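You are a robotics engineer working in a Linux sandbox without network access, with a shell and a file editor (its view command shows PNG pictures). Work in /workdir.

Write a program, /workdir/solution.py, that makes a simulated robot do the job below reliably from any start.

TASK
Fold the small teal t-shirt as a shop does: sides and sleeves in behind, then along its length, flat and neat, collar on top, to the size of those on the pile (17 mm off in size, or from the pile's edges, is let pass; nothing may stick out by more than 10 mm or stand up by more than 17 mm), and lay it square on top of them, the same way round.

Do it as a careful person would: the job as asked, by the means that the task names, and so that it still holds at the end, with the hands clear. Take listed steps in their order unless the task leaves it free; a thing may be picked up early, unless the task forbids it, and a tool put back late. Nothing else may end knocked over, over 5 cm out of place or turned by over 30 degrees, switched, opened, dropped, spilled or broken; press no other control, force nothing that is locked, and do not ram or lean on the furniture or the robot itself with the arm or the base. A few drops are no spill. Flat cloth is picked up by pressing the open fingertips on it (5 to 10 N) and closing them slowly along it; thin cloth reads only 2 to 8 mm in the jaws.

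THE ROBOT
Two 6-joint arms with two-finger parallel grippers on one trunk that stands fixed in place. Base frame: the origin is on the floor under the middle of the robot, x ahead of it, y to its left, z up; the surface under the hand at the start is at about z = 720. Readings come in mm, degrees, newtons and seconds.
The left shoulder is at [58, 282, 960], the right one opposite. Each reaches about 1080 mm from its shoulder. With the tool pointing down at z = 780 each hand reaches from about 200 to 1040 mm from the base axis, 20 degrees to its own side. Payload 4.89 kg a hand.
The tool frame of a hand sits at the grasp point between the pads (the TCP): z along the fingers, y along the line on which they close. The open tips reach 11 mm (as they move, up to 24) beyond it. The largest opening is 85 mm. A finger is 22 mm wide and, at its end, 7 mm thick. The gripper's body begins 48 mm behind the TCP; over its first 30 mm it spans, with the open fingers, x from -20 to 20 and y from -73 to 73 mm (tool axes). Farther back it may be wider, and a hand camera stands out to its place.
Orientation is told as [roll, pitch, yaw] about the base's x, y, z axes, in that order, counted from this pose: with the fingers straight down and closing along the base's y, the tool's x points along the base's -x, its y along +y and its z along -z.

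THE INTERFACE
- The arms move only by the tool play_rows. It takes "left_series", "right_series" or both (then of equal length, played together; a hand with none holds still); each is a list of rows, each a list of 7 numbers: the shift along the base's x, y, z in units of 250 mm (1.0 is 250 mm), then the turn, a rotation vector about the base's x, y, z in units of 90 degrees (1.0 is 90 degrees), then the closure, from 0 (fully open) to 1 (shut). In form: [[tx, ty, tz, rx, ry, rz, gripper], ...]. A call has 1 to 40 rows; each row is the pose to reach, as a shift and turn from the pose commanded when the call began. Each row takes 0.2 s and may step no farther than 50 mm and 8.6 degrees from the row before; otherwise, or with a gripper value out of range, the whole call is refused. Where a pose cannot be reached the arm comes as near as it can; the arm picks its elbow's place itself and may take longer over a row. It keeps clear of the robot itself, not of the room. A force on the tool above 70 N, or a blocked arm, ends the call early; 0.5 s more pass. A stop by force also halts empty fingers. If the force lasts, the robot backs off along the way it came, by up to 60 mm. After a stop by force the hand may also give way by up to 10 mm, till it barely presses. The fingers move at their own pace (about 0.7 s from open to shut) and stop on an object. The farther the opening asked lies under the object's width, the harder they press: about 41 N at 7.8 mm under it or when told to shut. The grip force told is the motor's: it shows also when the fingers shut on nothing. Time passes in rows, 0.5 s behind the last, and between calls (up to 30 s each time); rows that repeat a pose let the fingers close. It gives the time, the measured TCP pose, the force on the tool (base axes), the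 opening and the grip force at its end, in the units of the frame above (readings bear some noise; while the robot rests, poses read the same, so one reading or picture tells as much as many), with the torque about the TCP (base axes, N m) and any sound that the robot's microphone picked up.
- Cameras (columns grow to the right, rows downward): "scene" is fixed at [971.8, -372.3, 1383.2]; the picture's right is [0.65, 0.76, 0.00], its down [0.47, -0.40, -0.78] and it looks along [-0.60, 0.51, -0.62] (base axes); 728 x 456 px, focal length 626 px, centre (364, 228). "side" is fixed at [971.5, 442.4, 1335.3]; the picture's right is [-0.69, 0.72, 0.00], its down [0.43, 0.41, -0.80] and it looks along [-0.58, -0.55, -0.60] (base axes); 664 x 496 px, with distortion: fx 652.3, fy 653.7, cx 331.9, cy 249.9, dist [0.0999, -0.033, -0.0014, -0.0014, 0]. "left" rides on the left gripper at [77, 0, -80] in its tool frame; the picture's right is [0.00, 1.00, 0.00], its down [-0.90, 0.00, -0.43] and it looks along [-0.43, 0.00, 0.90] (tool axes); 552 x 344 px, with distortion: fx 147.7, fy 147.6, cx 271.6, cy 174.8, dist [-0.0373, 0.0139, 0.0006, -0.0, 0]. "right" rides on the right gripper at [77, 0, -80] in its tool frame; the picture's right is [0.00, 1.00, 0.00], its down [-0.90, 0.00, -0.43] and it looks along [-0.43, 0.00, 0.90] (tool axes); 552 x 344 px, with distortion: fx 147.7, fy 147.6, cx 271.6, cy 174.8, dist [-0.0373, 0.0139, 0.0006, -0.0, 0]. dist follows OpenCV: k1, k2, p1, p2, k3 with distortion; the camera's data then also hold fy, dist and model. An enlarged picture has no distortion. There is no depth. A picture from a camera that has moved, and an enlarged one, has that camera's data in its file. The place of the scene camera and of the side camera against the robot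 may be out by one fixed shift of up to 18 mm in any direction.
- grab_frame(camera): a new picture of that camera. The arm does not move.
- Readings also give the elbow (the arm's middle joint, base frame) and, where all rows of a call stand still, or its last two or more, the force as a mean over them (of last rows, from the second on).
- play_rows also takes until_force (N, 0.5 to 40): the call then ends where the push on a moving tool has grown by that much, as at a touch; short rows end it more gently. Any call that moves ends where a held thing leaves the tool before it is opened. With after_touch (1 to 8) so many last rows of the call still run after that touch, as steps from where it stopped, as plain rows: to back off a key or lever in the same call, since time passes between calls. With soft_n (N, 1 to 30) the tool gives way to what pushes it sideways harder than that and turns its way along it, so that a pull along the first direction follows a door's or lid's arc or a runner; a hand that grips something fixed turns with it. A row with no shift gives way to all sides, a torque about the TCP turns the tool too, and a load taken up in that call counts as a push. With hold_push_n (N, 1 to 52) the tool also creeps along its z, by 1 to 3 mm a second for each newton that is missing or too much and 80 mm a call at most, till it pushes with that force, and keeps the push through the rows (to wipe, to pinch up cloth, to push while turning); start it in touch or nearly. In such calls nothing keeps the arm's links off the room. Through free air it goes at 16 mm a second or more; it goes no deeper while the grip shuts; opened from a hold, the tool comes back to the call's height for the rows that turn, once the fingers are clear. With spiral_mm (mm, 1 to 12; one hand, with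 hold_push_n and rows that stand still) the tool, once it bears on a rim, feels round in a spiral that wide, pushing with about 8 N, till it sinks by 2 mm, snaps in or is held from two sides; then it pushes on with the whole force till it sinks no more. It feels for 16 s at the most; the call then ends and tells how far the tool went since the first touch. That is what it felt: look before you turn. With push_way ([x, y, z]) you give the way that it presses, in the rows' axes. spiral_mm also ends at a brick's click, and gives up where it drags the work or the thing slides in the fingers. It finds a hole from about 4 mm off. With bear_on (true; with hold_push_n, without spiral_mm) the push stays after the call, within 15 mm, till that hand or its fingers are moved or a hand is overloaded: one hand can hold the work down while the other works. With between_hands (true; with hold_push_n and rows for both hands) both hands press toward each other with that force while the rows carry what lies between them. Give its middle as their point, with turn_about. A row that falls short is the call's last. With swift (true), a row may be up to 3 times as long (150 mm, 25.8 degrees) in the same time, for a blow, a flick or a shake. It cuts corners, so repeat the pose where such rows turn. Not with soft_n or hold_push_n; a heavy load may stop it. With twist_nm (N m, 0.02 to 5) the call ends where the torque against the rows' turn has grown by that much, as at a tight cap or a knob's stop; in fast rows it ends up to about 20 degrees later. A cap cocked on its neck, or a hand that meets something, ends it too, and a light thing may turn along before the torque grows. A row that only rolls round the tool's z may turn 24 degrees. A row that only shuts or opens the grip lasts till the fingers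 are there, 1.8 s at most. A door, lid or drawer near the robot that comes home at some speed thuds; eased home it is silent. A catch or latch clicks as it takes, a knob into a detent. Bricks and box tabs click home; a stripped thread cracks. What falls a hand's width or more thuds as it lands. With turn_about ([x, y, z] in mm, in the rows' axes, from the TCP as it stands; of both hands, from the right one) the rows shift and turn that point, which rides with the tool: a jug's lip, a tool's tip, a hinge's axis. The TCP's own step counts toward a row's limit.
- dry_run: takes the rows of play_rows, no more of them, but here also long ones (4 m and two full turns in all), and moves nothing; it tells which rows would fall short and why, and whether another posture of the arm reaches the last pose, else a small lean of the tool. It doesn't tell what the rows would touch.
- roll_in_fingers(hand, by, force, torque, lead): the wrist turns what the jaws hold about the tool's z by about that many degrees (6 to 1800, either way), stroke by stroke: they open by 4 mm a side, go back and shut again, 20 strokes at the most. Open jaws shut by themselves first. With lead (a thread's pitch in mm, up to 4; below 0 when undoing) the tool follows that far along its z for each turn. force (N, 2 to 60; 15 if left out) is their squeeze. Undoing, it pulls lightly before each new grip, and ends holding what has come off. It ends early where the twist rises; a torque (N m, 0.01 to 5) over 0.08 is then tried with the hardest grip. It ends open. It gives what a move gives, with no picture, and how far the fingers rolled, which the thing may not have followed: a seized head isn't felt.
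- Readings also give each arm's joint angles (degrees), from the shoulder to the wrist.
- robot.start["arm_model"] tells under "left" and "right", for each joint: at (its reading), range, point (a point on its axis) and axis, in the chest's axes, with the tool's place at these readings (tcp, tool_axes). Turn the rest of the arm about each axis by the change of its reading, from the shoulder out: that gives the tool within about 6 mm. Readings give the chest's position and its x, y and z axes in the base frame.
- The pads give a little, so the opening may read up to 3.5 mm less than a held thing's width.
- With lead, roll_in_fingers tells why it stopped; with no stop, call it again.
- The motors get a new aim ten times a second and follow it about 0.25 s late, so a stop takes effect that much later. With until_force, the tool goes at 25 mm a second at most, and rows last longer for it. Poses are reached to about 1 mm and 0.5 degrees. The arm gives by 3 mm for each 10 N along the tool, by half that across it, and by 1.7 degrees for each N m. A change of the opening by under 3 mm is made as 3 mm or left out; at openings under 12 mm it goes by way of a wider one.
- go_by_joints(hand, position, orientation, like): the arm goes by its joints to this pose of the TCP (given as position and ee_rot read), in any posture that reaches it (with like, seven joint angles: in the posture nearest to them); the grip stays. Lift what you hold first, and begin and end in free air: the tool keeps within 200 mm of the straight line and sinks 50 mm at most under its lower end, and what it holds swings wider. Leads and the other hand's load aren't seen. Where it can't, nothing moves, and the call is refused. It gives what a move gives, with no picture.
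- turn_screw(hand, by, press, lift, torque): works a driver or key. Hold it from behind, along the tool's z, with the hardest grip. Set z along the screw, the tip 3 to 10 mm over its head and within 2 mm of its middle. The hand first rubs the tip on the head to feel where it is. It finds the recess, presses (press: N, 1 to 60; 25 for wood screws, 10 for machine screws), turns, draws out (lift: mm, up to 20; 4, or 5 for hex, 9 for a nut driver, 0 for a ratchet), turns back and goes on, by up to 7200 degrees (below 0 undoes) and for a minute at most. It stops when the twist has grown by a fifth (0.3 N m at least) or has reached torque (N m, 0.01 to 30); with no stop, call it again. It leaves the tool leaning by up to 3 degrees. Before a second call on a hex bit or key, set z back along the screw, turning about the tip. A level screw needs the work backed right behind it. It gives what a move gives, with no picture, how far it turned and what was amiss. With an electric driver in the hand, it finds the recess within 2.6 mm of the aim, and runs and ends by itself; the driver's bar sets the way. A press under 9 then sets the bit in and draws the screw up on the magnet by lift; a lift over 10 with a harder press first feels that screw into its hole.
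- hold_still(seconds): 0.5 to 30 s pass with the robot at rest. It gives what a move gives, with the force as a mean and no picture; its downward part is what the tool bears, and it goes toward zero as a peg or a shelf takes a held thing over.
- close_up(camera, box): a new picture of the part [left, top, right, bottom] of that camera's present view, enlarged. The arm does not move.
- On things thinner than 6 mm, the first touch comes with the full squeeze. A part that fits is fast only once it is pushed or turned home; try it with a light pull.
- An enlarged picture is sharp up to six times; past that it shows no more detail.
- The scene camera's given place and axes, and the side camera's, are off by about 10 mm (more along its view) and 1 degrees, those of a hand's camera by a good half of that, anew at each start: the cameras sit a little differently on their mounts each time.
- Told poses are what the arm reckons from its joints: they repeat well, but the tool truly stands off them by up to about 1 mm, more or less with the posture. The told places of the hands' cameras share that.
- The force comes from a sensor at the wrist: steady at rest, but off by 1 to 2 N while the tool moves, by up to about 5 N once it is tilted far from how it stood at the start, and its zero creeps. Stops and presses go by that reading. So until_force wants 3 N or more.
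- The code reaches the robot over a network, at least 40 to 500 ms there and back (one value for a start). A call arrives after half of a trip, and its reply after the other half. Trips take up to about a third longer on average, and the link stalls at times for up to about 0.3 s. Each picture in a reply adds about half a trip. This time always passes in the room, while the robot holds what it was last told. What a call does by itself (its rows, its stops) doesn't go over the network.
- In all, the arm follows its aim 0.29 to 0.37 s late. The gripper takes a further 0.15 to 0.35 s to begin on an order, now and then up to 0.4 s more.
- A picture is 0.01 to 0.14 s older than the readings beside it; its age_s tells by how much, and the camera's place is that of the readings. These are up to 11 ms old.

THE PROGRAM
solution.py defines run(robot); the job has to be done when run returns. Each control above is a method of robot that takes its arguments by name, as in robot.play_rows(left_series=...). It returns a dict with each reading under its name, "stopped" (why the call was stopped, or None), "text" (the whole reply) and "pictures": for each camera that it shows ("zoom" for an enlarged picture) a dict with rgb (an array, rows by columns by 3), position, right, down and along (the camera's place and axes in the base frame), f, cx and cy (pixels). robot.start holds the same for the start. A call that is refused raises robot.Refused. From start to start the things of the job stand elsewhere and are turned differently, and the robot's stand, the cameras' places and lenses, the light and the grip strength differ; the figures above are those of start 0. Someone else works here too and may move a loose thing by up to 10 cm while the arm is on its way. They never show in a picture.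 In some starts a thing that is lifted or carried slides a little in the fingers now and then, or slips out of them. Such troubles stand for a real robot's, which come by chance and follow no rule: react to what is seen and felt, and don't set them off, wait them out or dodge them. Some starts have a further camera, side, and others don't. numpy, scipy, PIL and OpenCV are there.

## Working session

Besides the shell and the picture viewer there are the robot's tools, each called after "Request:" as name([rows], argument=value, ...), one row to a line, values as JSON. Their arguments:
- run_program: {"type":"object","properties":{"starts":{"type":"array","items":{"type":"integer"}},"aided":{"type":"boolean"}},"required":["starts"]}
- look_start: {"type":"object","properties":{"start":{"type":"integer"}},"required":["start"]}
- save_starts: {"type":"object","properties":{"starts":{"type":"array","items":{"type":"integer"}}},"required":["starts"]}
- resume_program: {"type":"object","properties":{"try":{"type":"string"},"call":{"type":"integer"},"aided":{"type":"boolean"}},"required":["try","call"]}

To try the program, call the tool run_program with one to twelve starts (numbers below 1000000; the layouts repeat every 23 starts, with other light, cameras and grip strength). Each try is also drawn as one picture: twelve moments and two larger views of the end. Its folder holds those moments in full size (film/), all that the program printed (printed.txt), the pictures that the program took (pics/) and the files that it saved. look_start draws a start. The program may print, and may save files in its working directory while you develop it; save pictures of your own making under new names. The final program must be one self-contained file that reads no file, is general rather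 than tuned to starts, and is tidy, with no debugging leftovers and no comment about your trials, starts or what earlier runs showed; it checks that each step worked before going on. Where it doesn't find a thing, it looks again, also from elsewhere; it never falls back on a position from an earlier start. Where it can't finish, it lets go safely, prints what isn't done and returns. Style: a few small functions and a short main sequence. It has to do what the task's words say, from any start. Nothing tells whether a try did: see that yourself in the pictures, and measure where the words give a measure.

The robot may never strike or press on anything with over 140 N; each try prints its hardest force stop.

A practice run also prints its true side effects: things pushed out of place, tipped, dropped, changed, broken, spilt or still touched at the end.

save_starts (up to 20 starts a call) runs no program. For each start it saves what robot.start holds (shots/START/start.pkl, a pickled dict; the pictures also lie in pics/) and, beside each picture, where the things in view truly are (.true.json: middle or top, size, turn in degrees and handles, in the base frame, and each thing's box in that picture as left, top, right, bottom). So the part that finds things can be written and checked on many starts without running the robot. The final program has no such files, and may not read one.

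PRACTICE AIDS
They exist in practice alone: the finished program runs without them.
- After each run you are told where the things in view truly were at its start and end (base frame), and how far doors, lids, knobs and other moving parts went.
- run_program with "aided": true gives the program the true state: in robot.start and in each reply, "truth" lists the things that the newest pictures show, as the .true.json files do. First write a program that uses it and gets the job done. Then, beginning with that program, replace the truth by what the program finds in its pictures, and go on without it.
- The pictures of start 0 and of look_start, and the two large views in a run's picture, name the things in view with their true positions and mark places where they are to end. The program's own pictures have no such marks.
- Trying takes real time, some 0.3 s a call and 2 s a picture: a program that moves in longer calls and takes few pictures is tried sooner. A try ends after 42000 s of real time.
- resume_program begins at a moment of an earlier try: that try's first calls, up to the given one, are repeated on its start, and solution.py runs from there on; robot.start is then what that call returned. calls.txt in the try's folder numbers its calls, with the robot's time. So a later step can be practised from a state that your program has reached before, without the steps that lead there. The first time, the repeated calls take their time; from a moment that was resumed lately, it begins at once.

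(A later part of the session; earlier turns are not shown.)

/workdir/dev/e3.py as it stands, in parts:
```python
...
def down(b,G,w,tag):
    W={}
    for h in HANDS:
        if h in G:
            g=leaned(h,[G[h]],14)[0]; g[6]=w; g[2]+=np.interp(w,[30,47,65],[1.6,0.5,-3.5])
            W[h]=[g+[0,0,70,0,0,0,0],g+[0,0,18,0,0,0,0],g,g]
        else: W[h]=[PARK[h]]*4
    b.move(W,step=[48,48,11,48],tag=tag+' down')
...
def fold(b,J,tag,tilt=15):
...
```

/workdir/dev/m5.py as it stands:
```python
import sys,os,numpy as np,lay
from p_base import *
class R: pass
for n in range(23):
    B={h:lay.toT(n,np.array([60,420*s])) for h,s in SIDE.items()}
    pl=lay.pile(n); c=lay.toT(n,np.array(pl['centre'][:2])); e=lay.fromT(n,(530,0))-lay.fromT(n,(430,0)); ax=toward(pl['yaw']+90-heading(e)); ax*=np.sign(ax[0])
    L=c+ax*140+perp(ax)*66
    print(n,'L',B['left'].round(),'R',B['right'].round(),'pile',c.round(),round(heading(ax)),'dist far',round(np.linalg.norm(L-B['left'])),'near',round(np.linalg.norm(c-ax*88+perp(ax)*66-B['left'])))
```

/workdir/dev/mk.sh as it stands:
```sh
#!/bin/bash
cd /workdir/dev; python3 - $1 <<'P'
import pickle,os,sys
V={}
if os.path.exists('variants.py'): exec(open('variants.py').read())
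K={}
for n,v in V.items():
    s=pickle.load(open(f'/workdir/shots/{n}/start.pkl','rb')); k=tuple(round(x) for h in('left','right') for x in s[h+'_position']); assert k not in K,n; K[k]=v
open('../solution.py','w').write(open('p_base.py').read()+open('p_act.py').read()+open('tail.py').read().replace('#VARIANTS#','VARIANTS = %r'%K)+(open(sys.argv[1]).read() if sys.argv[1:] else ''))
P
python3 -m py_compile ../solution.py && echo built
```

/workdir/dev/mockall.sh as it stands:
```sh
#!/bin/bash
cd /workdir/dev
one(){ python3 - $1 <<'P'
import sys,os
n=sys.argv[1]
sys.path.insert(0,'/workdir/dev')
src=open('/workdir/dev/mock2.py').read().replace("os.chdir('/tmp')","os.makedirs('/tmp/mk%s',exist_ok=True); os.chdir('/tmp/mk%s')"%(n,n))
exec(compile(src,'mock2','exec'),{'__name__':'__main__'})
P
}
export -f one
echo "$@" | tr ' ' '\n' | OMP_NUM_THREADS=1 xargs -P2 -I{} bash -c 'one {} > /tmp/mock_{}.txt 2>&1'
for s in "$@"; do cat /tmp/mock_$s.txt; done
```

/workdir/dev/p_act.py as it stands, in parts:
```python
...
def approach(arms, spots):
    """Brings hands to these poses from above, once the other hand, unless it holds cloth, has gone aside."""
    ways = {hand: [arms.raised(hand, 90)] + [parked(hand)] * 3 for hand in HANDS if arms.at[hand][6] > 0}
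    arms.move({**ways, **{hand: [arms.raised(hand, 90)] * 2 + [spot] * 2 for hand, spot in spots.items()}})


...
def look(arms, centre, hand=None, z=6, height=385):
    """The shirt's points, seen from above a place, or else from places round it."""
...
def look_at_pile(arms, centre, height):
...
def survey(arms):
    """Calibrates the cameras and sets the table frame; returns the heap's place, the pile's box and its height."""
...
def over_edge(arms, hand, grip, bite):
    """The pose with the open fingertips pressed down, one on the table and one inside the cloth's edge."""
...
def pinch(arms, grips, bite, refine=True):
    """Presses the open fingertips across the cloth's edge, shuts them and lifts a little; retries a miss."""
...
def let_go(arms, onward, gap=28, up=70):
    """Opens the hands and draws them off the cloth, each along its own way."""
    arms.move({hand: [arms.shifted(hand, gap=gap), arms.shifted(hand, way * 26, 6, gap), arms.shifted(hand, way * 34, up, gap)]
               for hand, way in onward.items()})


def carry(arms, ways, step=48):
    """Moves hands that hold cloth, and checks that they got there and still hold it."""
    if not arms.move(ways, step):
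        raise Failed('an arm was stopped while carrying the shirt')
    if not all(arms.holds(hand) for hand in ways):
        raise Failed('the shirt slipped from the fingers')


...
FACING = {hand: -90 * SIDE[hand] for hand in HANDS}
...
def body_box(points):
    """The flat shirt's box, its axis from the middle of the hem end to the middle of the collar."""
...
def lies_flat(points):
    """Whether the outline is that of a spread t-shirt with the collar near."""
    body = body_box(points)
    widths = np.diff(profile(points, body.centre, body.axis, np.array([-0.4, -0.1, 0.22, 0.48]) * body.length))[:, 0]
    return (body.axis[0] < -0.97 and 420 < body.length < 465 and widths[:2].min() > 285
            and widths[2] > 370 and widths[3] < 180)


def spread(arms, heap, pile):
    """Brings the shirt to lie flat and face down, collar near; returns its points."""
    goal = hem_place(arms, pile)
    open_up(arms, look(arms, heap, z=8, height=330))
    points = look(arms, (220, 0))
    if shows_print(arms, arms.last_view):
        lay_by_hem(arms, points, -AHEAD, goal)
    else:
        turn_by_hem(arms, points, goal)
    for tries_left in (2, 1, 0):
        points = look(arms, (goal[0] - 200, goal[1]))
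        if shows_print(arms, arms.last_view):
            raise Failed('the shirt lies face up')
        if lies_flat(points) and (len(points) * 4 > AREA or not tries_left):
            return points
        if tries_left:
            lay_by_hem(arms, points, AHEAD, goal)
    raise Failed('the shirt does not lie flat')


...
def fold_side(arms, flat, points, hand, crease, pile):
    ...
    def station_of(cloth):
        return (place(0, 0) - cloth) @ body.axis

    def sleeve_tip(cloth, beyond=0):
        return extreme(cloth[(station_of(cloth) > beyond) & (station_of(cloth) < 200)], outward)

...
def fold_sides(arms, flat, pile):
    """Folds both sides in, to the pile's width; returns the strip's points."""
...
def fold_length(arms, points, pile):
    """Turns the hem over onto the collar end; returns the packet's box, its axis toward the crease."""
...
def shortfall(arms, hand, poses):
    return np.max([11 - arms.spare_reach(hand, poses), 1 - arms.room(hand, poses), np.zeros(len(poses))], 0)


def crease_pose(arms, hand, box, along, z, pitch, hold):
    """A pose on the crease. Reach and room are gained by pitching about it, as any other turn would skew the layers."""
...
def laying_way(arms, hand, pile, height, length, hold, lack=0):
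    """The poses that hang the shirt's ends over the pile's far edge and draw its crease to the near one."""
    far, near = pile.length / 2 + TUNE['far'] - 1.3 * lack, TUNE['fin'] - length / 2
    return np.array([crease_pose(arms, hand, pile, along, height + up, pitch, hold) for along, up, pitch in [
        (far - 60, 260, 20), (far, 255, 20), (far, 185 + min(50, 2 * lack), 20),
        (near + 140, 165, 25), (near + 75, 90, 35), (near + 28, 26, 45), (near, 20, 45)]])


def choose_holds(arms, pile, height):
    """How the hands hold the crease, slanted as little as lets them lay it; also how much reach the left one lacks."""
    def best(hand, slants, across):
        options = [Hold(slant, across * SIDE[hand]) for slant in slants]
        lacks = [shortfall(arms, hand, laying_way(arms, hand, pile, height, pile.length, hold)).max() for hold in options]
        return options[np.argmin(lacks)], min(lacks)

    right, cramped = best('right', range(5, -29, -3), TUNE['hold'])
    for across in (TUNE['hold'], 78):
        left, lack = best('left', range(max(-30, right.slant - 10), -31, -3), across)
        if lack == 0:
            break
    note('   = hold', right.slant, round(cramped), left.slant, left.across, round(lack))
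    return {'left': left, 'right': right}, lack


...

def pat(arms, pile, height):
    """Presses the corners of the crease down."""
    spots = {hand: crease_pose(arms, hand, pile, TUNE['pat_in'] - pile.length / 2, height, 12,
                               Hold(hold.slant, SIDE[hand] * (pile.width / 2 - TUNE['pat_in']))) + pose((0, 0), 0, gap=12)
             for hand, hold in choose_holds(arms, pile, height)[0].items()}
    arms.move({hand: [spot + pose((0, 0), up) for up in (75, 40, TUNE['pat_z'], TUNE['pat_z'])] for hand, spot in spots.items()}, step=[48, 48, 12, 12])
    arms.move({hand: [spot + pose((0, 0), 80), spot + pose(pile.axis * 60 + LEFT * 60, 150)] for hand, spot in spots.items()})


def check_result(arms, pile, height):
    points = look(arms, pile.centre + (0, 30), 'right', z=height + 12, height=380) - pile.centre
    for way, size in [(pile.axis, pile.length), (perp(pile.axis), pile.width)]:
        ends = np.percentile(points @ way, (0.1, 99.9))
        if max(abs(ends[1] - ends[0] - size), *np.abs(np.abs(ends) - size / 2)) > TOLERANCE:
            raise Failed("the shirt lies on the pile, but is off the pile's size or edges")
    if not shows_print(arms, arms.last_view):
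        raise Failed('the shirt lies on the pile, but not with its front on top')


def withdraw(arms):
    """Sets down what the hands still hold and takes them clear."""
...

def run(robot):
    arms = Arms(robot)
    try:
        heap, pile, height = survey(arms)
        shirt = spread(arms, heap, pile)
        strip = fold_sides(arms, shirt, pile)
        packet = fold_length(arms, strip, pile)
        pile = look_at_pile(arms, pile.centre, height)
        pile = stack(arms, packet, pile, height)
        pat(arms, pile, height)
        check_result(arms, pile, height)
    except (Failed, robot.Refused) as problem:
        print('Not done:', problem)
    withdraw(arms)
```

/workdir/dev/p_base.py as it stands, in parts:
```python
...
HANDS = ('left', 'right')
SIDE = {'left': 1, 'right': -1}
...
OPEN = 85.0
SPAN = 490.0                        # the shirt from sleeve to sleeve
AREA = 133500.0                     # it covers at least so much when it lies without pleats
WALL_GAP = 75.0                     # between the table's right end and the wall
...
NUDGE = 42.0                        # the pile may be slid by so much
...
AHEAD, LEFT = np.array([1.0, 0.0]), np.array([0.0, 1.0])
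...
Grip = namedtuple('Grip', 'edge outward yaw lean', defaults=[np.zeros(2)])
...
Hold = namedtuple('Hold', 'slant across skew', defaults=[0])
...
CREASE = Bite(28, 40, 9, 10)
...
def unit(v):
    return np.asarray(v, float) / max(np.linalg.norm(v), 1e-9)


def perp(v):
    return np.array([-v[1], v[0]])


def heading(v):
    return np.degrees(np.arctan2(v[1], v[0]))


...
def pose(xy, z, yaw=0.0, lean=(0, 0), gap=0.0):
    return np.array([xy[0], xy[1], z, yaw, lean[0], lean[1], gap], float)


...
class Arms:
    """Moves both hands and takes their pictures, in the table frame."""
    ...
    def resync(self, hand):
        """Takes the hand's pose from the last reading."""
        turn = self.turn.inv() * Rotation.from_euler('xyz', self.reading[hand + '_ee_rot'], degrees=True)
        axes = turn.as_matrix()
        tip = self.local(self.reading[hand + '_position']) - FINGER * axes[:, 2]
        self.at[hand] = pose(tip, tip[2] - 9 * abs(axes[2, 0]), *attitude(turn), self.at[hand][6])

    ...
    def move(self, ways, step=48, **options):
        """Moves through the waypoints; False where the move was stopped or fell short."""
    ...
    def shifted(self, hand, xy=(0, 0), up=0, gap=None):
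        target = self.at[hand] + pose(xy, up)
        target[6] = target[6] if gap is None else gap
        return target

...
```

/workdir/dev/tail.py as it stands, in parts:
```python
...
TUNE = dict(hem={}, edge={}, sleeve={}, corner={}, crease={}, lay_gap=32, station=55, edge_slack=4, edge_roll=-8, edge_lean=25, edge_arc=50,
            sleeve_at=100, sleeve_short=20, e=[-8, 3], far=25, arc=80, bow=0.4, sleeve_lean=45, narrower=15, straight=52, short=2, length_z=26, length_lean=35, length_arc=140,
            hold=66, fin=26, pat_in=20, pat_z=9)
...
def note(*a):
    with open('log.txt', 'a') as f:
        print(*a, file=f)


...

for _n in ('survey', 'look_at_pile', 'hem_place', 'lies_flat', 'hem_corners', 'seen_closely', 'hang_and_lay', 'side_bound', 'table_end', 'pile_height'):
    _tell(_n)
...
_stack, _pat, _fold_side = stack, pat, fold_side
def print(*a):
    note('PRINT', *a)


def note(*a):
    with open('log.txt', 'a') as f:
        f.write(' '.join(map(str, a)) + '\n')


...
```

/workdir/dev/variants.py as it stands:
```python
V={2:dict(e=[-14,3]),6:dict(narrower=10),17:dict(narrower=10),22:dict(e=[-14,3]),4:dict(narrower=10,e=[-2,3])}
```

```bash
cd /workdir/dev; python3 m5.py; grep -h "side_bound\|= hold\|hem_place" ../runs/020_start9/log.txt | head -20; cat lay.py
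```

```text
0 L [ 60. 420.] R [  60. -420.] pile [ 754. -290.] -7 dist far 1070 near 883
1 L [110. 470.] R [ 110. -370.] pile [ 605. -254.] -3 dist far 922 near 772
2 L [110. 370.] R [ 110. -470.] pile [ 644. -293.] 2 dist far 895 near 746
3 L [ 60. 420.] R [  60. -420.] pile [ 639. -298.] -4 dist far 980 near 814
4 L [-40. 520.] R [ -40. -320.] pile [ 657. -242.] -6 dist far 1103 near 923
5 L [ 60. 370.] R [  60. -470.] pile [ 769. -244.] -17 dist far 1046 near 831
6 L [ 60. 320.] R [  60. -520.] pile [ 756. -204.] -4 dist far 962 near 761
7 L [-40. 420.] R [ -40. -420.] pile [ 742. -223.] 9 dist far 1066 near 905
8 L [110. 320.] R [ 110. -520.] pile [ 736. -273.] 6 dist far 915 near 755
9 L [-40. 270.] R [ -40. -570.] pile [ 724. -280.] 11 dist far 1000 near 833
10 L [-305.  240.] R [ 289. -354.] pile [ 728. -285.] 9 dist far 1240 near 1048
11 L [160. 620.] R [ 160. -220.] pile [ 763. -303.] -5 dist far 1147 near 997
12 L [ 10. 470.] R [  10. -370.] pile [ 702. -287.] 14 dist far 1046 near 927
13 L [-90. 370.] R [ -90. -470.] pile [ 657. -278.] 31 dist far 982 near 901
14 L [110. 370.] R [ 110. -470.] pile [ 623. -290.] 10 dist far 857 near 738
15 L [ 60. 270.] R [  60. -570.] pile [ 707. -229.] 33 dist far 816 near 728
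16 L [ 60. 370.] R [  60. -470.] pile [ 690. -253.] 20 dist far 900 near 790
17 L [110. 570.] R [ 110. -270.] pile [ 689. -234.] -27 dist far 1092 near 883
18 L [-205.  339.] R [ 389. -255.] pile [ 716. -220.] 1 dist far 1168 near 968
19 L [ 60. 520.] R [  60. -320.] pile [ 757. -314.] -3 dist far 1143 near 979
20 L [-40. 370.] R [ -40. -470.] pile [ 667. -222.] -12 dist far 1022 near 814
21 L [110. 470.] R [ 110. -370.] pile [ 700. -243.] 0 dist far 975 near 819
22 L [ 10. 470.] R [  10. -370.] pile [ 633. -310.] 13 dist far 1011 near 902
   = hem_place (390, -80)
   = side_bound 159.23048614637634
   = side_bound 98.82801961090001
   = side_bound 87.36892218522273
   = side_bound 86.79786023511284
   = side_bound 89.57995251210707
   = side_bound 90.60598168600899
   = side_bound 156.96854357175556
   = side_bound 97.1906480362063
   = side_bound 82.04908315419996
   = hold -25 0 -30 66 0
   = hold -25 0 -30 66 0
import json,glob,numpy as np,pickle
SH={0:(0,0),1:(-50,-50),2:(-50,50),3:(0,0),4:(100,-100),5:(0,50),6:(0,100),7:(100,0),8:(-50,100),9:(100,150),10:(106,35),11:(-100,-200),12:(50,-50),13:(150,50),14:(-50,50),15:(0,150),16:(0,50),17:(-50,-150),18:(-35,35),19:(0,-100),20:(100,50),21:(-50,-50),22:(50,-50)}
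def frameT(s):
    s%=23; a=np.radians(-45 if s in(10,18) else 0); return np.array(SH[s],float),np.array([[np.cos(a),np.sin(a)],[-np.sin(a),np.cos(a)]])
def fromT(s,p): o,R=frameT(s); return np.asarray(p,float)@R+o
def toT(s,p): o,R=frameT(s); return (np.asarray(p,float)[...,:2]-o)@R.T
def things(s):
    T={}
    for f in glob.glob(f'/workdir/shots/{s%23}/pics/*.true.json'):
        for t in json.load(open(f))['things']: T[(t['name'],tuple(t['centre']))]=t
    return list(T.values())
def pile(s): return sorted([t for t in things(s) if 'folded' in t['name']],key=lambda t:-t['centre'][2])[0]
def heap(s): return [t for t in things(s) if 'teal' in t['name']][0]
```

```bash
cd /workdir/dev; python3 - <<'P'
import re
b=open('p_base.py').read(); a=open('p_act.py').read(); t=open('tail.py').read()
def rep(s,o,n):
    assert s.count(o)==1,(s.count(o),o); return s.replace(o,n)
b=rep(b,"AREA = 133500.0                     # it covers at least so much when it lies without pleats","AREA = 126000.0                     # its body covers at least so much when it lies without pleats")
a=rep(a,'''            and widths[2] > 370 and widths[3] < 180)
''','''            and widths[2] > 315 and widths[3] < 180)


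def body_area(points):
    body = body_box(points)
    return 4 * (np.abs((points - body.centre) @ perp(body.axis)) < 160).sum()
''')
a=rep(a,"(len(points) * 4 > AREA or not tries_left)","(body_area(points) > AREA or not tries_left)")
a=rep(a,"(station_of(cloth) < 200)], outward)","(station_of(cloth) < 200)], outward + body.axis / 5)")
old=a[a.index("def choose_holds"):a.index("def check_result")]
new='''def crease_grip(packet, hand, hold):
    return Grip(packet.centre + packet.axis * packet.length / 2 + perp(packet.axis) * hold.across, packet.axis,
                heading(packet.axis) + FACING[hand], perp(packet.axis) * hold.slant)


def choose_holds(arms, packet, pile, height):
    """How the hands hold the crease, slanted as little as lets them lay it; also how much reach or room each lacks."""
    def best(hand, slants, across):
        wanted = [Hold(slant, across * SIDE[hand]) for slant in slants]
        options = [hold._replace(slant=over_edge(arms, hand, crease_grip(packet, hand, hold), CREASE)[4:6] @ perp(packet.axis))
                   for hold in wanted]
        lacks = [shortfall(arms, hand, laying_way(arms, hand, pile, height, pile.length, hold)).max() for hold in options]
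        return options[np.argmin(lacks)], min(lacks)

    right, cramped = best('right', range(5, -29, -3), TUNE['hold'])
    for across in (TUNE['hold'], 78):
        left, lack = best('left', np.arange(np.clip(right.slant - 10, -30, -5), -31, -3), across)
        if lack == 0:
            break
    note('   = hold', round(right.slant), round(cramped), round(left.slant), left.across, round(lack))
    return {'left': left, 'right': right}, {'left': lack, 'right': cramped}


def slide_pile(arms, pile, height, shift):
    """Slides the whole pile a little, with the fingertips pressed on its middle."""
    spot = pose(pile.centre - shift / 2, height, heading(pile.axis), gap=OPEN)
    approach(arms, {'right': spot + pose((0, 0), 60)})
    arms.move({'right': [spot + pose((0, 0), 25)]})
    arms.move({'right': [spot + pose((0, 0), -25)]}, step=3, until_force=3)
    arms.move({'right': [arms.at['right']] * 4 + [arms.shifted('right', shift)]}, step=8, hold_push_n=8)
    arms.resync('right')
    arms.move({'right': [arms.shifted('right', up=60)]})
    return look_at_pile(arms, pile.centre + shift, height)


def bring_in_reach(arms, packet, pile, height):
    """Finds the pile again, and slides it a little where an arm lacks the reach or the room to lay the shirt on it."""
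    pile = look_at_pile(arms, pile.centre, height)
    lack = choose_holds(arms, packet, pile, height)[1]
    wanted = unit(arms.base['left'][:2] - pile.centre) * lack['left'] + LEFT * lack['right']
    goal = pile.centre + unit(wanted) * min(np.linalg.norm(wanted) + 8, NUDGE)
    for _ in range(2):
        if np.linalg.norm(wanted) > 10 and np.linalg.norm(goal - pile.centre) > 8:
            pile = slide_pile(arms, pile, height, goal - pile.centre)
    return pile


def stack(arms, packet, pile, height):
    """Lifts the folded shirt by its crease and lays it on the pile from the far edge, so that the collar comes on top."""
    holds, lack = choose_holds(arms, packet, pile, height)
    pinch(arms, {hand: crease_grip(packet, hand, hold) for hand, hold in holds.items()}, CREASE._replace(**TUNE['crease']))
    middle = np.mean([arms.at[hand][:2] for hand in HANDS], 0)
    holds = {hand: Hold(round(arms.at[hand][4:6] @ perp(packet.axis)), (arms.at[hand][:2] - packet.centre) @ perp(packet.axis),
                        (arms.at[hand][:2] - middle) @ packet.axis) for hand in HANDS}
    carry(arms, {hand: [crease_pose(arms, hand, packet, along, height + up, 0, hold) for along, up in [(80, 70), (30, 190), (30, 260)]]
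                 for hand, hold in holds.items()}, 35)
    carry(arms, {hand: list(laying_way(arms, hand, pile, height, packet.length, hold, lack['left'])) for hand, hold in holds.items()},
          [35, 35, 20] + [22] * 4)
    let_go(arms, dict.fromkeys(HANDS, -pile.axis), 26)
    return holds


def pat(arms, pile, height, holds):
    """Presses the corners of the crease down."""
    spots = {hand: crease_pose(arms, hand, pile, TUNE['pat_in'] - pile.length / 2, height, 12,
                               Hold(hold.slant, SIDE[hand] * (pile.width / 2 - TUNE['pat_in']))) + pose((0, 0), 0, gap=12)
             for hand, hold in holds.items()}
    arms.move({hand: [spot + pose((0, 0), up) for up in (75, 40, TUNE['pat_z'], TUNE['pat_z'])] for hand, spot in spots.items()}, step=[48, 48, 12, 12])
    arms.move({hand: [spot + pose((0, 0), 80), spot + pose(pile.axis * 60 + LEFT * 60, 150)] for hand, spot in spots.items()})


'''
a=a.replace(old,new)
old=a[a.index("def run(robot)"):]
new='''def fold(arms, heap, pile):
    """Spreads and folds the shirt, beginning anew after a mishap; returns the packet's box."""
    for tries_left in (2, 1, 0):
        try:
            return fold_length(arms, fold_sides(arms, spread(arms, heap, pile), pile), pile)
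        except Failed as problem:
            if not tries_left:
                raise
            print('Beginning anew:', problem)
            withdraw(arms)
            heap = look(arms, (220, 0)).mean(0)


def run(robot):
    arms = Arms(robot)
    try:
        heap, pile, height = survey(arms)
        packet = fold(arms, heap, pile)
        pile = bring_in_reach(arms, packet, pile, height)
        holds = stack(arms, packet, pile, height)
        pat(arms, pile, height, holds)
        check_result(arms, pile, height)
    except (Failed, robot.Refused) as problem:
        print('Not done:', problem)
    withdraw(arms)
'''
a=a.replace(old,new)
t=rep(t,"e=[-8, 3]","e=[-5, 3]"); t=rep(t,"narrower=15","narrower=18"); t=rep(t,"short=2,","short=0,"); t=rep(t,"fin=26","fin=25")
t=rep(t,"def pat(arms, pile, height):\n    _pat(arms, pile, height)","def pat(arms, pile, height, holds):\n    _pat(arms, pile, height, holds)")
t=rep(t,"'lies_flat', ","'lies_flat', 'body_area', ")
open('p_base.py','w').write(b); open('p_act.py','w').write(a); open('tail.py','w').write(t)
P
echo 'V={}' > variants.py; ./mk.sh; time ./mockall.sh 9 15 11 19 13 18
```

```text
built
== 9 t 248 calls 140 origin [430. 125.] packet [227. 186.] ['hem_place (390, -80)', 'hold -8 31 -18 66 0', 'hold -8 8 -21 66 0'] 
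   133 pat>_stereo>view_from>approach {'wall right 1': (6, 5)}
   135 pat>_stereo>view_from>approach {'wall right 1': (7, 1)}
== 15 t 247 calls 140 origin [430. 134.] packet [227. 186.] ['hem_place (420, 0)', 'hold -5 59 -15 66 0', 'hold -5 35 -15 66 0'] 
   21 open_up>take_heap>pinch>approach {'arms43': (13, 20)}
   24 hang_and_lay {'arms43': (16, 4)}
   40 spread>look>view_from>approach {'wall right 1': (16, 8)}
   113 bring_in_reach>slid>slide_pile {'wall right 1': (17, 2)}
   114 bring_in_reach>slid>slide_pile {'wall right 1': (14, 3)}
   115 bring_in_reach>slid>slide_pile {'wall right 1': (15, 0)}
   125 stack>stack {'wall right 1': (13, 20)}
   133 pat>_stereo>view_from>approach {'wall right 1': (17, 3)}
   135 pat>_stereo>view_from>approach {'wall right 1': (17, 0)}
== 11 t 229 calls 150 origin [430. 134.] packet [227. 186.] ['hem_place (480, 0)', 'hold 5 0 -29 78 49', 'hold 5 0 -29 78 7'] 
   118 fold>fold_length>let_go {'chest right': (17, 2)}
   119 fold_length>look>view_from>approach {'chest right': (19, 0)}
== 19 t 232 calls 140 origin [430. 100.] packet [227. 186.] ['hem_place (480, 0)', 'hold -4 0 -29 78 42', 'hold 5 0 -29 78 0'] 
   47 spread>turn_by_hem>view_from>approach {'arms35': (17, 12), 'arms45': (13, 13)}
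== 13 t 241 calls 140 origin [430. 134.] packet [227. 186.] ['hem_place (390, -60)', 'hold -9 36 -19 66 0', 'hold -9 19 -19 66 0'] 
   125 stack>stack {'arms53': (13, 29)}
== 18 t 529 calls 305 origin [430. 134.] packet [439. 186.] ['hem_place (390, 0)', ' Beginning anew: the left hand does not reach the cloth', 'hem_place (390, 0)', ' Beginning anew: the left hand does not reach the cloth', 'hem_place (390, 0)', ' Not done: the left hand does not reach the cloth'] 
   24 hang_and_lay {'chest right': (16, 10)}
   25 hang_and_lay {'chest right': (15, 2)}
   31 hang_and_lay {'chest right': (18, 0)}
   39 hang_and_lay {'chest right': (18, 16)}
   40 hang_and_lay {'chest right': (14, 1)}
   61 spread>turn_by_hem {'arms70': (7, 3)}
   62 hang_and_lay {'chest right': (15, 4)}
   63 hang_and_lay {'chest right': (14, 4)}
   69 hang_and_lay {'chest right': (14, 0)}
   89 fold_side>fold_side {'arms30': (4, 2)}
   90 fold_sides>fold_side>fold_side>let_go {'arms30': (-10, 6)}
   91 fold_sides>look>view_from>approach {'arms30': (-10, 0)}
   118 open_up>take_heap>pinch>approach {'chest right': (15, 25)}
   119 spread>open_up>take_heap>pinch {'chest right': (15, 1)}
   121 hang_and_lay {'chest right': (13, 4)}
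   135 hang_and_lay {'chest right': (18, 15)}
   136 hang_and_lay {'chest right': (14, 1)}
   157 spread>turn_by_hem {'arms70': (7, 3)}
   158 hang_and_lay {'chest right': (15, 4)}
   159 hang_and_lay {'chest right': (14, 4)}
   165 hang_and_lay {'chest right': (14, 0)}
   185 fold_side>fold_side {'arms30': (4, 2)}
   186 fold_sides>fold_side>fold_side>let_go {'arms30': (-10, 6)}
   187 fold_sides>look>view_from>approach {'arms30': (-10, 0)}
   214 open_up>take_heap>pinch>approach {'chest right': (15, 25)}
   215 spread>open_up>take_heap>pinch {'chest right': (15, 1)}
   217 hang_and_lay {'chest right': (13, 4)}
   231 hang_and_lay {'chest right': (18, 15)}
   232 hang_and_lay {'chest right': (14, 1)}
   253 spread>turn_by_hem {'arms70': (7, 3)}
   254 hang_and_lay {'chest right': (15, 4)}
   255 hang_and_lay {'chest right': (14, 4)}
   261 hang_and_lay {'chest right': (14, 0)}
   281 fold_side>fold_side {'arms30': (4, 2)}
   282 fold_sides>fold_side>fold_side>let_go {'arms30': (-10, 6)}
   283 fold_sides>look>view_from>approach {'arms30': (-10, 0)}
real	0m36.243s
user	0m56.655s
sys	0m0.861s
```

```bash
cd /workdir/dev; python3 end.py 020; grep -n "stack\|hold" ../runs/020_start15/log.txt | cut -c1-220
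```

```text
s1   size 241 x 198 | near   2 far  10 left   4 right   4 | L [-2 -2  0  2  6] R [-4 -2  0  6  6] shoulders 109 115 hem (88 40)(60 -34) neck (118 5) top 34
s2   size 233 x 190 | near  -6 far  10 left  -0 right   2 | L [-14  -6  -4  -2   0] R [-4  0  2  2  2] shoulders 113 118 hem (97 58)(68 -26) neck (117 9) top 40
s4   size 227 x 191 | near  -2 far   0 left   4 right  -2 | L [-4  2  4  6  6] R [-2 -6 -4 -4 -6] shoulders 115 105 hem (115 39)(104 -41) neck (92 11) top 36
s6   size 216 x 189 | near  -8 far  -4 left  -2 right   2 | L [-4 -2 -2 -2  0] R [-2 -4 -2  2  2] shoulders 103 103 hem (103 32)(85 -21) neck (105 8) top 31
8 no end ['PRINT Not done: the shirt does not lie flat']
s9   size 242 x 201 | near   8 far   6 left  -4 right  16 | L [ -4  -8 -10 -14 -16] R [ 4  8 14 18 14] shoulders 103 113 hem (22 -5)(63 -66) neck (111 -13) top 38
s11  size 227 x 192 | near   4 far  -6 left   2 right   0 | L [2 2 4 2 2] R [ 2  0  0  0 -4] shoulders  97 101 hem (64 22)(55 -21) neck (99 -1) top 40
s13  size 226 x 192 | near  -8 far   4 left   0 right   2 | L [-4 -8 -4  2  2] R [0 2 2 4 4] shoulders 106 114 hem (103 37)(101 -53) neck (109 2) top 32
s15  size 231 x 196 | near   6 far  -4 left -10 right  18 | L [-14 -14 -12 -12 -12] R [ 8 10 14 20 10] shoulders  84 101 hem (74 23)(71 -107) neck (95 -2) top 35
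s17  size 233 x 203 | near   0 far   4 left   6 right   8 | L [-2 -2  2  8  8] R [-4 -2  0  6  8] shoulders 100 102 hem (95 46)(71 -37) neck (107 6) top 31
s19  size 228 x 195 | near  -8 far   6 left   2 right   4 | L [-8 -6 -4  0  2] R [-4  0  2  6  4] shoulders 112 117 hem (89 40)(81 -42) neck (121 -10) top 35
s22  size 232 x 198 | near  -2 far   6 left   2 right   6 | L [-4 -2 -2  2  4] R [0 2 4 4 8] shoulders 110 113 hem (102 39)(95 -51) neck (106 9) top 32
205:   = hold -28 12 -30 66 0
206:112 [5248s t=271.0] stack>stack>pinch>approach l[216 49 109 -93 -11 -29] F[-1.1 0.2 -0.8] w40.1 r[207 -81 109 86 -9 -7] F[-0.3 -0.1 1.3] w40.1  
207:113 close_up left stack>stack>pinch>seen_closely
209:114 close_up right stack>stack>pinch>seen_closely
211:115 [5295s t=273.7] stack>stack>pinch l[205 50 4 -93 -11 -29] F[-0.8 -1.5 12.6] w41.3 r[204 -81 4 87 -9 -8] F[-0.1 -0.8 10.8] w40.3  
213:116 [5419s t=276.4] stack>stack>pinch l[203 49 15 -93 -11 -29] F[-1.1 -0.5 -0.6] w8.4 r[203 -81 16 87 -10 -8] F[0.1 1.1 1.2] w6.0  
215:117 [5544s t=279.6] stack>stack l[147 52 320 -93 -2 -30] F[-0.7 -0.6 -1.4] w8.4 r[139 -78 328 86 4 -9] F[0.6 0.1 0.9] w6.0  
217:118 [5816s t=288.4] stack>stack l[176 -356 84 -68 25 -37] F[1.2 -1.3 -2.3] w7.9 r[242 -468 85 122 3 -24] F[-0.4 1.3 2.8] w5.5  
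219:119 close_up side stack>stack>_zoom
221:120 [5902s t=292.3] stack>stack>let_go l[147 -375 154 -68 13 -44] F[-0.9 -0.8 -3.0] w25.9 r[213 -488 155 122 -9 -30] F[-0.1 0.0 1.4] w25.7  
223:   = hold -28 12 -30 66 0
```

View /workdir/dev/v.png

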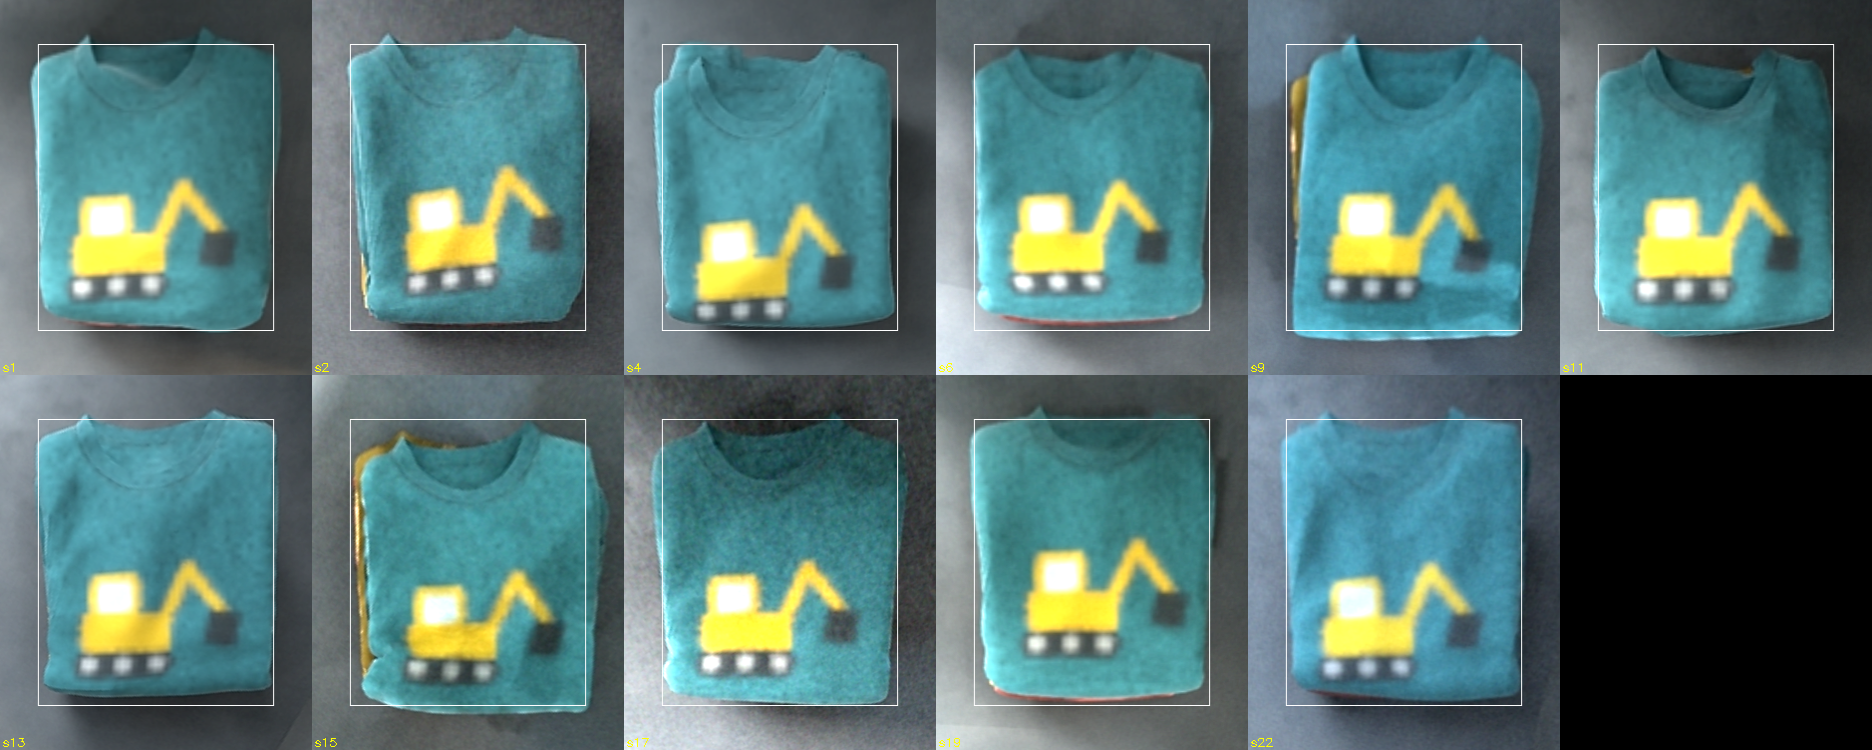

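```bash
cd /workdir/dev; ls ../shots | tr '\n' ' '; ls ../runs | tr '\n' ' ' | cut -c1-900; echo; for d in ../runs/*_start46 ../runs/*_start69; do ls $d | head; cat $d/pics/000_left.json 2>/dev/null | head -c 300; echo; done; cat ../start0/pics/000_left.json | head -c 300
```

```text
0 1 10 11 115 12 13 138 14 15 16 161 17 18 184 19 2 20 207 21 22 23 230 253 3 4 46 5 6 69 7 8 9 92 002_start1 004_start0 005_start0 005_start2 005_start3 005_start8 007_start0 007_start115 007_start138 007_start161 007_start184 007_start207 007_start23 007_start230 007_start253 007_start46 007_start69 007_start92 008_start0 008_start115 008_start138 008_start161 008_start184 008_start207 008_start23 008_start230 008_start253 008_start46 008_start69 008_start92 009_start0 010_start0 011_start0 012_start0 013_start0 013_start10 013_start11 013_start13 013_start15 013_start17 013_start18 013_start20 013_start4 013_start5 013_start6 013_start9 014_start0 014_start1 014_start11 014_start13 014_start15 014_start2 014_start3 014_start4 014_start5 014_start6 014_start7 014_start9 015_start0 016_start12 016_start13 016_start14 016_start16 016_start17 016_start19 016_start2 016_start20 016_start21 016_start22 016_start7 016_start8 017_start0 017_start1 017_start11 017_start13 017_start18 017_st

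calls.txt
film
film.png
log.txt
pics
printed.txt
solution.py
{"position": [593.2, 332.6, 1146.7], "right": [-0.0002, 1.0, -0.0005], "down": [0.9029, 0.0004, 0.4298], "along": [0.4298, -0.0003, -0.9029], "f": 147.7, "cx": 271.6, "cy": 174.8, "fy": 147.6, "dist": [-0.0373, 0.0139, 0.0006, -0.0, 0], "model": "radial", "age_s": 0.108}
calls.txt
film
film.png
log.txt
pics
printed.txt
solution.py
{"position": [593.2, 332.6, 1146.7], "right": [-0.0002, 1.0, -0.0005], "down": [0.9029, 0.0004, 0.4298], "along": [0.4298, -0.0003, -0.9029], "f": 147.7, "cx": 271.6, "cy": 174.8, "fy": 147.6, "dist": [-0.0373, 0.0139, 0.0006, -0.0, 0], "model": "radial", "age_s": 0.108}
calls.txt
film
film.png
log.txt
pics
printed.txt
solution.py
{"position": [513.8, 279.8, 1111.7], "right": [0.0001, 1.0, -0.001], "down": [0.9027, 0.0003, 0.4303], "along": [0.4303, -0.001, -0.9027], "f": 147.7, "cx": 271.6, "cy": 174.8, "fy": 147.6, "dist": [-0.0373, 0.0139, 0.0006, -0.0, 0], "model": "radial", "age_s": 0.021}
calls.txt
film
film.png
log.txt
pics
printed.txt
solution.py
{"position": [513.8, 279.8, 1111.7], "right": [0.0001, 1.0, -0.001], "down": [0.9027, 0.0003, 0.4303], "along": [0.4303, -0.001, -0.9027], "f": 147.7, "cx": 271.6, "cy": 174.8, "fy": 147.6, "dist": [-0.0373, 0.0139, 0.0006, -0.0, 0], "model": "radial", "age_s": 0.021}
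{"position": [470.9, 277.1, 1147.9], "right": [0.0011, 1.0, 0.001], "down": [0.9027, -0.0015, 0.4304], "along": [0.4304, 0.0003, -0.9027], "f": 147.7, "cx": 271.6, "cy": 174.8, "fy": 147.6, "dist": [-0.0373, 0.0139, 0.0006, -0.0, 0], "model": "radial", "age_s": 0.022}
```

Request:
save_starts(starts=[26,30,31,35,37,43])

```text
shots/26: start.pkl, pics/000_scene.true.json, pics/000_right.true.json, pics/000_left.true.json, pics/000_side.true.json
shots/30: start.pkl, pics/000_scene.true.json, pics/000_right.true.json, pics/000_left.true.json, pics/000_side.true.json
shots/31: start.pkl, pics/000_scene.true.json, pics/000_right.true.json, pics/000_left.true.json, pics/000_side.true.json
shots/35: start.pkl, pics/000_scene.true.json, pics/000_right.true.json, pics/000_left.true.json, pics/000_side.true.json
shots/37: start.pkl, pics/000_scene.true.json, pics/000_right.true.json, pics/000_left.true.json, pics/000_side.true.json
shots/43: start.pkl, pics/000_scene.true.json, pics/000_right.true.json, pics/000_left.true.json, pics/000_side.true.json
```

```bash
cd /workdir/dev; python3 - <<'P'
a=open('p_act.py').read()
def rep(s,o,n):
    assert s.count(o)==1,(s.count(o),o); return s.replace(o,n)
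a=rep(a,"""    carry(arms, {hand: list(laying_way(arms, hand, pile, height, packet.length, hold, lack['left'])) for hand, hold in holds.items()},""",
"""    aim = pile._replace(centre=pile.centre + perp(pile.axis) * min(10, lack['right'] / 4))    # a cramped hand leans and sways the cloth
    carry(arms, {hand: list(laying_way(arms, hand, aim, height, packet.length, hold, lack['left'])) for hand, hold in holds.items()},""")
a=rep(a,"np.linalg.norm(wanted) > 10 and","np.linalg.norm(wanted) > 12 and")
open('p_act.py','w').write(a)
P
cat > variants.py <<'P'
V={n:dict(corner=dict(depth=23,gap=35,shove=13)) for n in (26,30,31,35,37,43)}
P
```

```text
(no output)
```

```bash
cd /workdir/dev; sed -i 's/    for tries_left in (2, 1, 0):\n        try:/XX/' p_act.py; python3 - <<'P'
a=open('p_act.py').read()
o="    for tries_left in (2, 1, 0):\n        try:"; assert a.count(o)==1
open('p_act.py','w').write(a.replace(o,"    for tries_left in (1, 0):\n        try:"))
P
./mk.sh; ./mockall.sh 0 3 5 7 8 9 11 12 14 15 20 21 | grep -v "_stereo" | cut -c1-200
```

```text
built
== 0 t 223 calls 131 origin [430. 108.] packet [227. 186.] ['hem_place (470, -50)', 'hold -1 0 -14 66 0', 'hold -1 0 -14 66 0'] 
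== 3 t 223 calls 133 origin [430.  94.] packet [227. 186.] ['hem_place (450, 0)', 'hold -4 0 -14 66 0', 'hold -4 0 -14 66 0'] 
== 5 t 224 calls 132 origin [430. 134.] packet [227. 186.] ['hem_place (430, -30)', 'hold 5 0 -8 66 0', 'hold 5 0 -8 66 0'] 
   107 fold>fold_length>let_go {'chest left': (16, 2)}
== 7 t 227 calls 132 origin [430. 134.] packet [227. 186.] ['hem_place (430, -30)', 'hold 5 0 -14 66 0', 'hold 5 0 -14 66 0'] 
== 8 t 225 calls 133 origin [430. 123.] packet [227. 186.] ['hem_place (450, -40)', 'hold -16 0 -26 66 0', 'hold -16 0 -26 66 0'] 
   107 fold>fold_length>let_go {'chest left': (15, 2)}
   108 fold_length>look>view_from>approach {'chest left': (16, 0)}
   118 stack>stack {'wall right 1': (14, 19)}
== 9 t 247 calls 140 origin [430. 125.] packet [227. 186.] ['hem_place (390, -80)', 'hold -8 31 -18 66 0', 'hold -8 8 -21 66 0'] 
== 11 t 229 calls 150 origin [430. 134.] packet [227. 186.] ['hem_place (480, 0)', 'hold 5 0 -29 78 49', 'hold 5 0 -29 78 7'] 
   118 fold>fold_length>let_go {'chest right': (17, 2)}
   119 fold_length>look>view_from>approach {'chest right': (19, 0)}
== 12 t 225 calls 133 origin [430. 122.] packet [227. 186.] ['hem_place (430, -40)', 'hold -7 0 -17 66 0', 'hold -7 0 -17 66 0'] 
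== 14 t 223 calls 137 origin [430. 113.] packet [227. 186.] ['hem_place (470, -10)', 'hold -10 0 -20 66 0', 'hold -10 0 -20 66 0'] 
   111 fold>fold_length>let_go {'chest left': (18, 1)}
   112 fold_length>look>view_from>approach {'chest left': (19, 0)}
== 15 t 248 calls 140 origin [430. 134.] packet [227. 186.] ['hem_place (420, 0)', 'hold -5 59 -15 66 0', 'hold -5 35 -15 66 0'] 
   21 open_up>take_heap>pinch>approach {'arms43': (13, 20)}
   24 hang_and_lay {'arms43': (16, 4)}
   40 spread>look>view_from>approach {'wall right 1': (16, 8)}
   113 bring_in_reach>slid>slide_pile {'wall right 1': (17, 2)}
   114 bring_in_reach>slid>slide_pile {'wall right 1': (14, 3)}
   115 bring_in_reach>slid>slide_pile {'wall right 1': (15, 0)}
   125 stack>stack {'wall right 1': (15, 12)}
== 20 t 227 calls 133 origin [430. 134.] packet [227. 186.] ['hem_place (390, -20)', 'hold 5 0 -5 66 0', 'hold 5 0 -5 66 0'] 
== 21 t 218 calls 139 origin [430. 134.] packet [227. 186.] ['hem_place (430, 0)', 'hold 5 0 -8 66 0', 'hold 5 0 -8 66 0'] 
   113 fold>fold_length>let_go {'chest left': (15, 2)}
   114 fold_length>look>view_from>approach {'chest left': (17, 0)}
```

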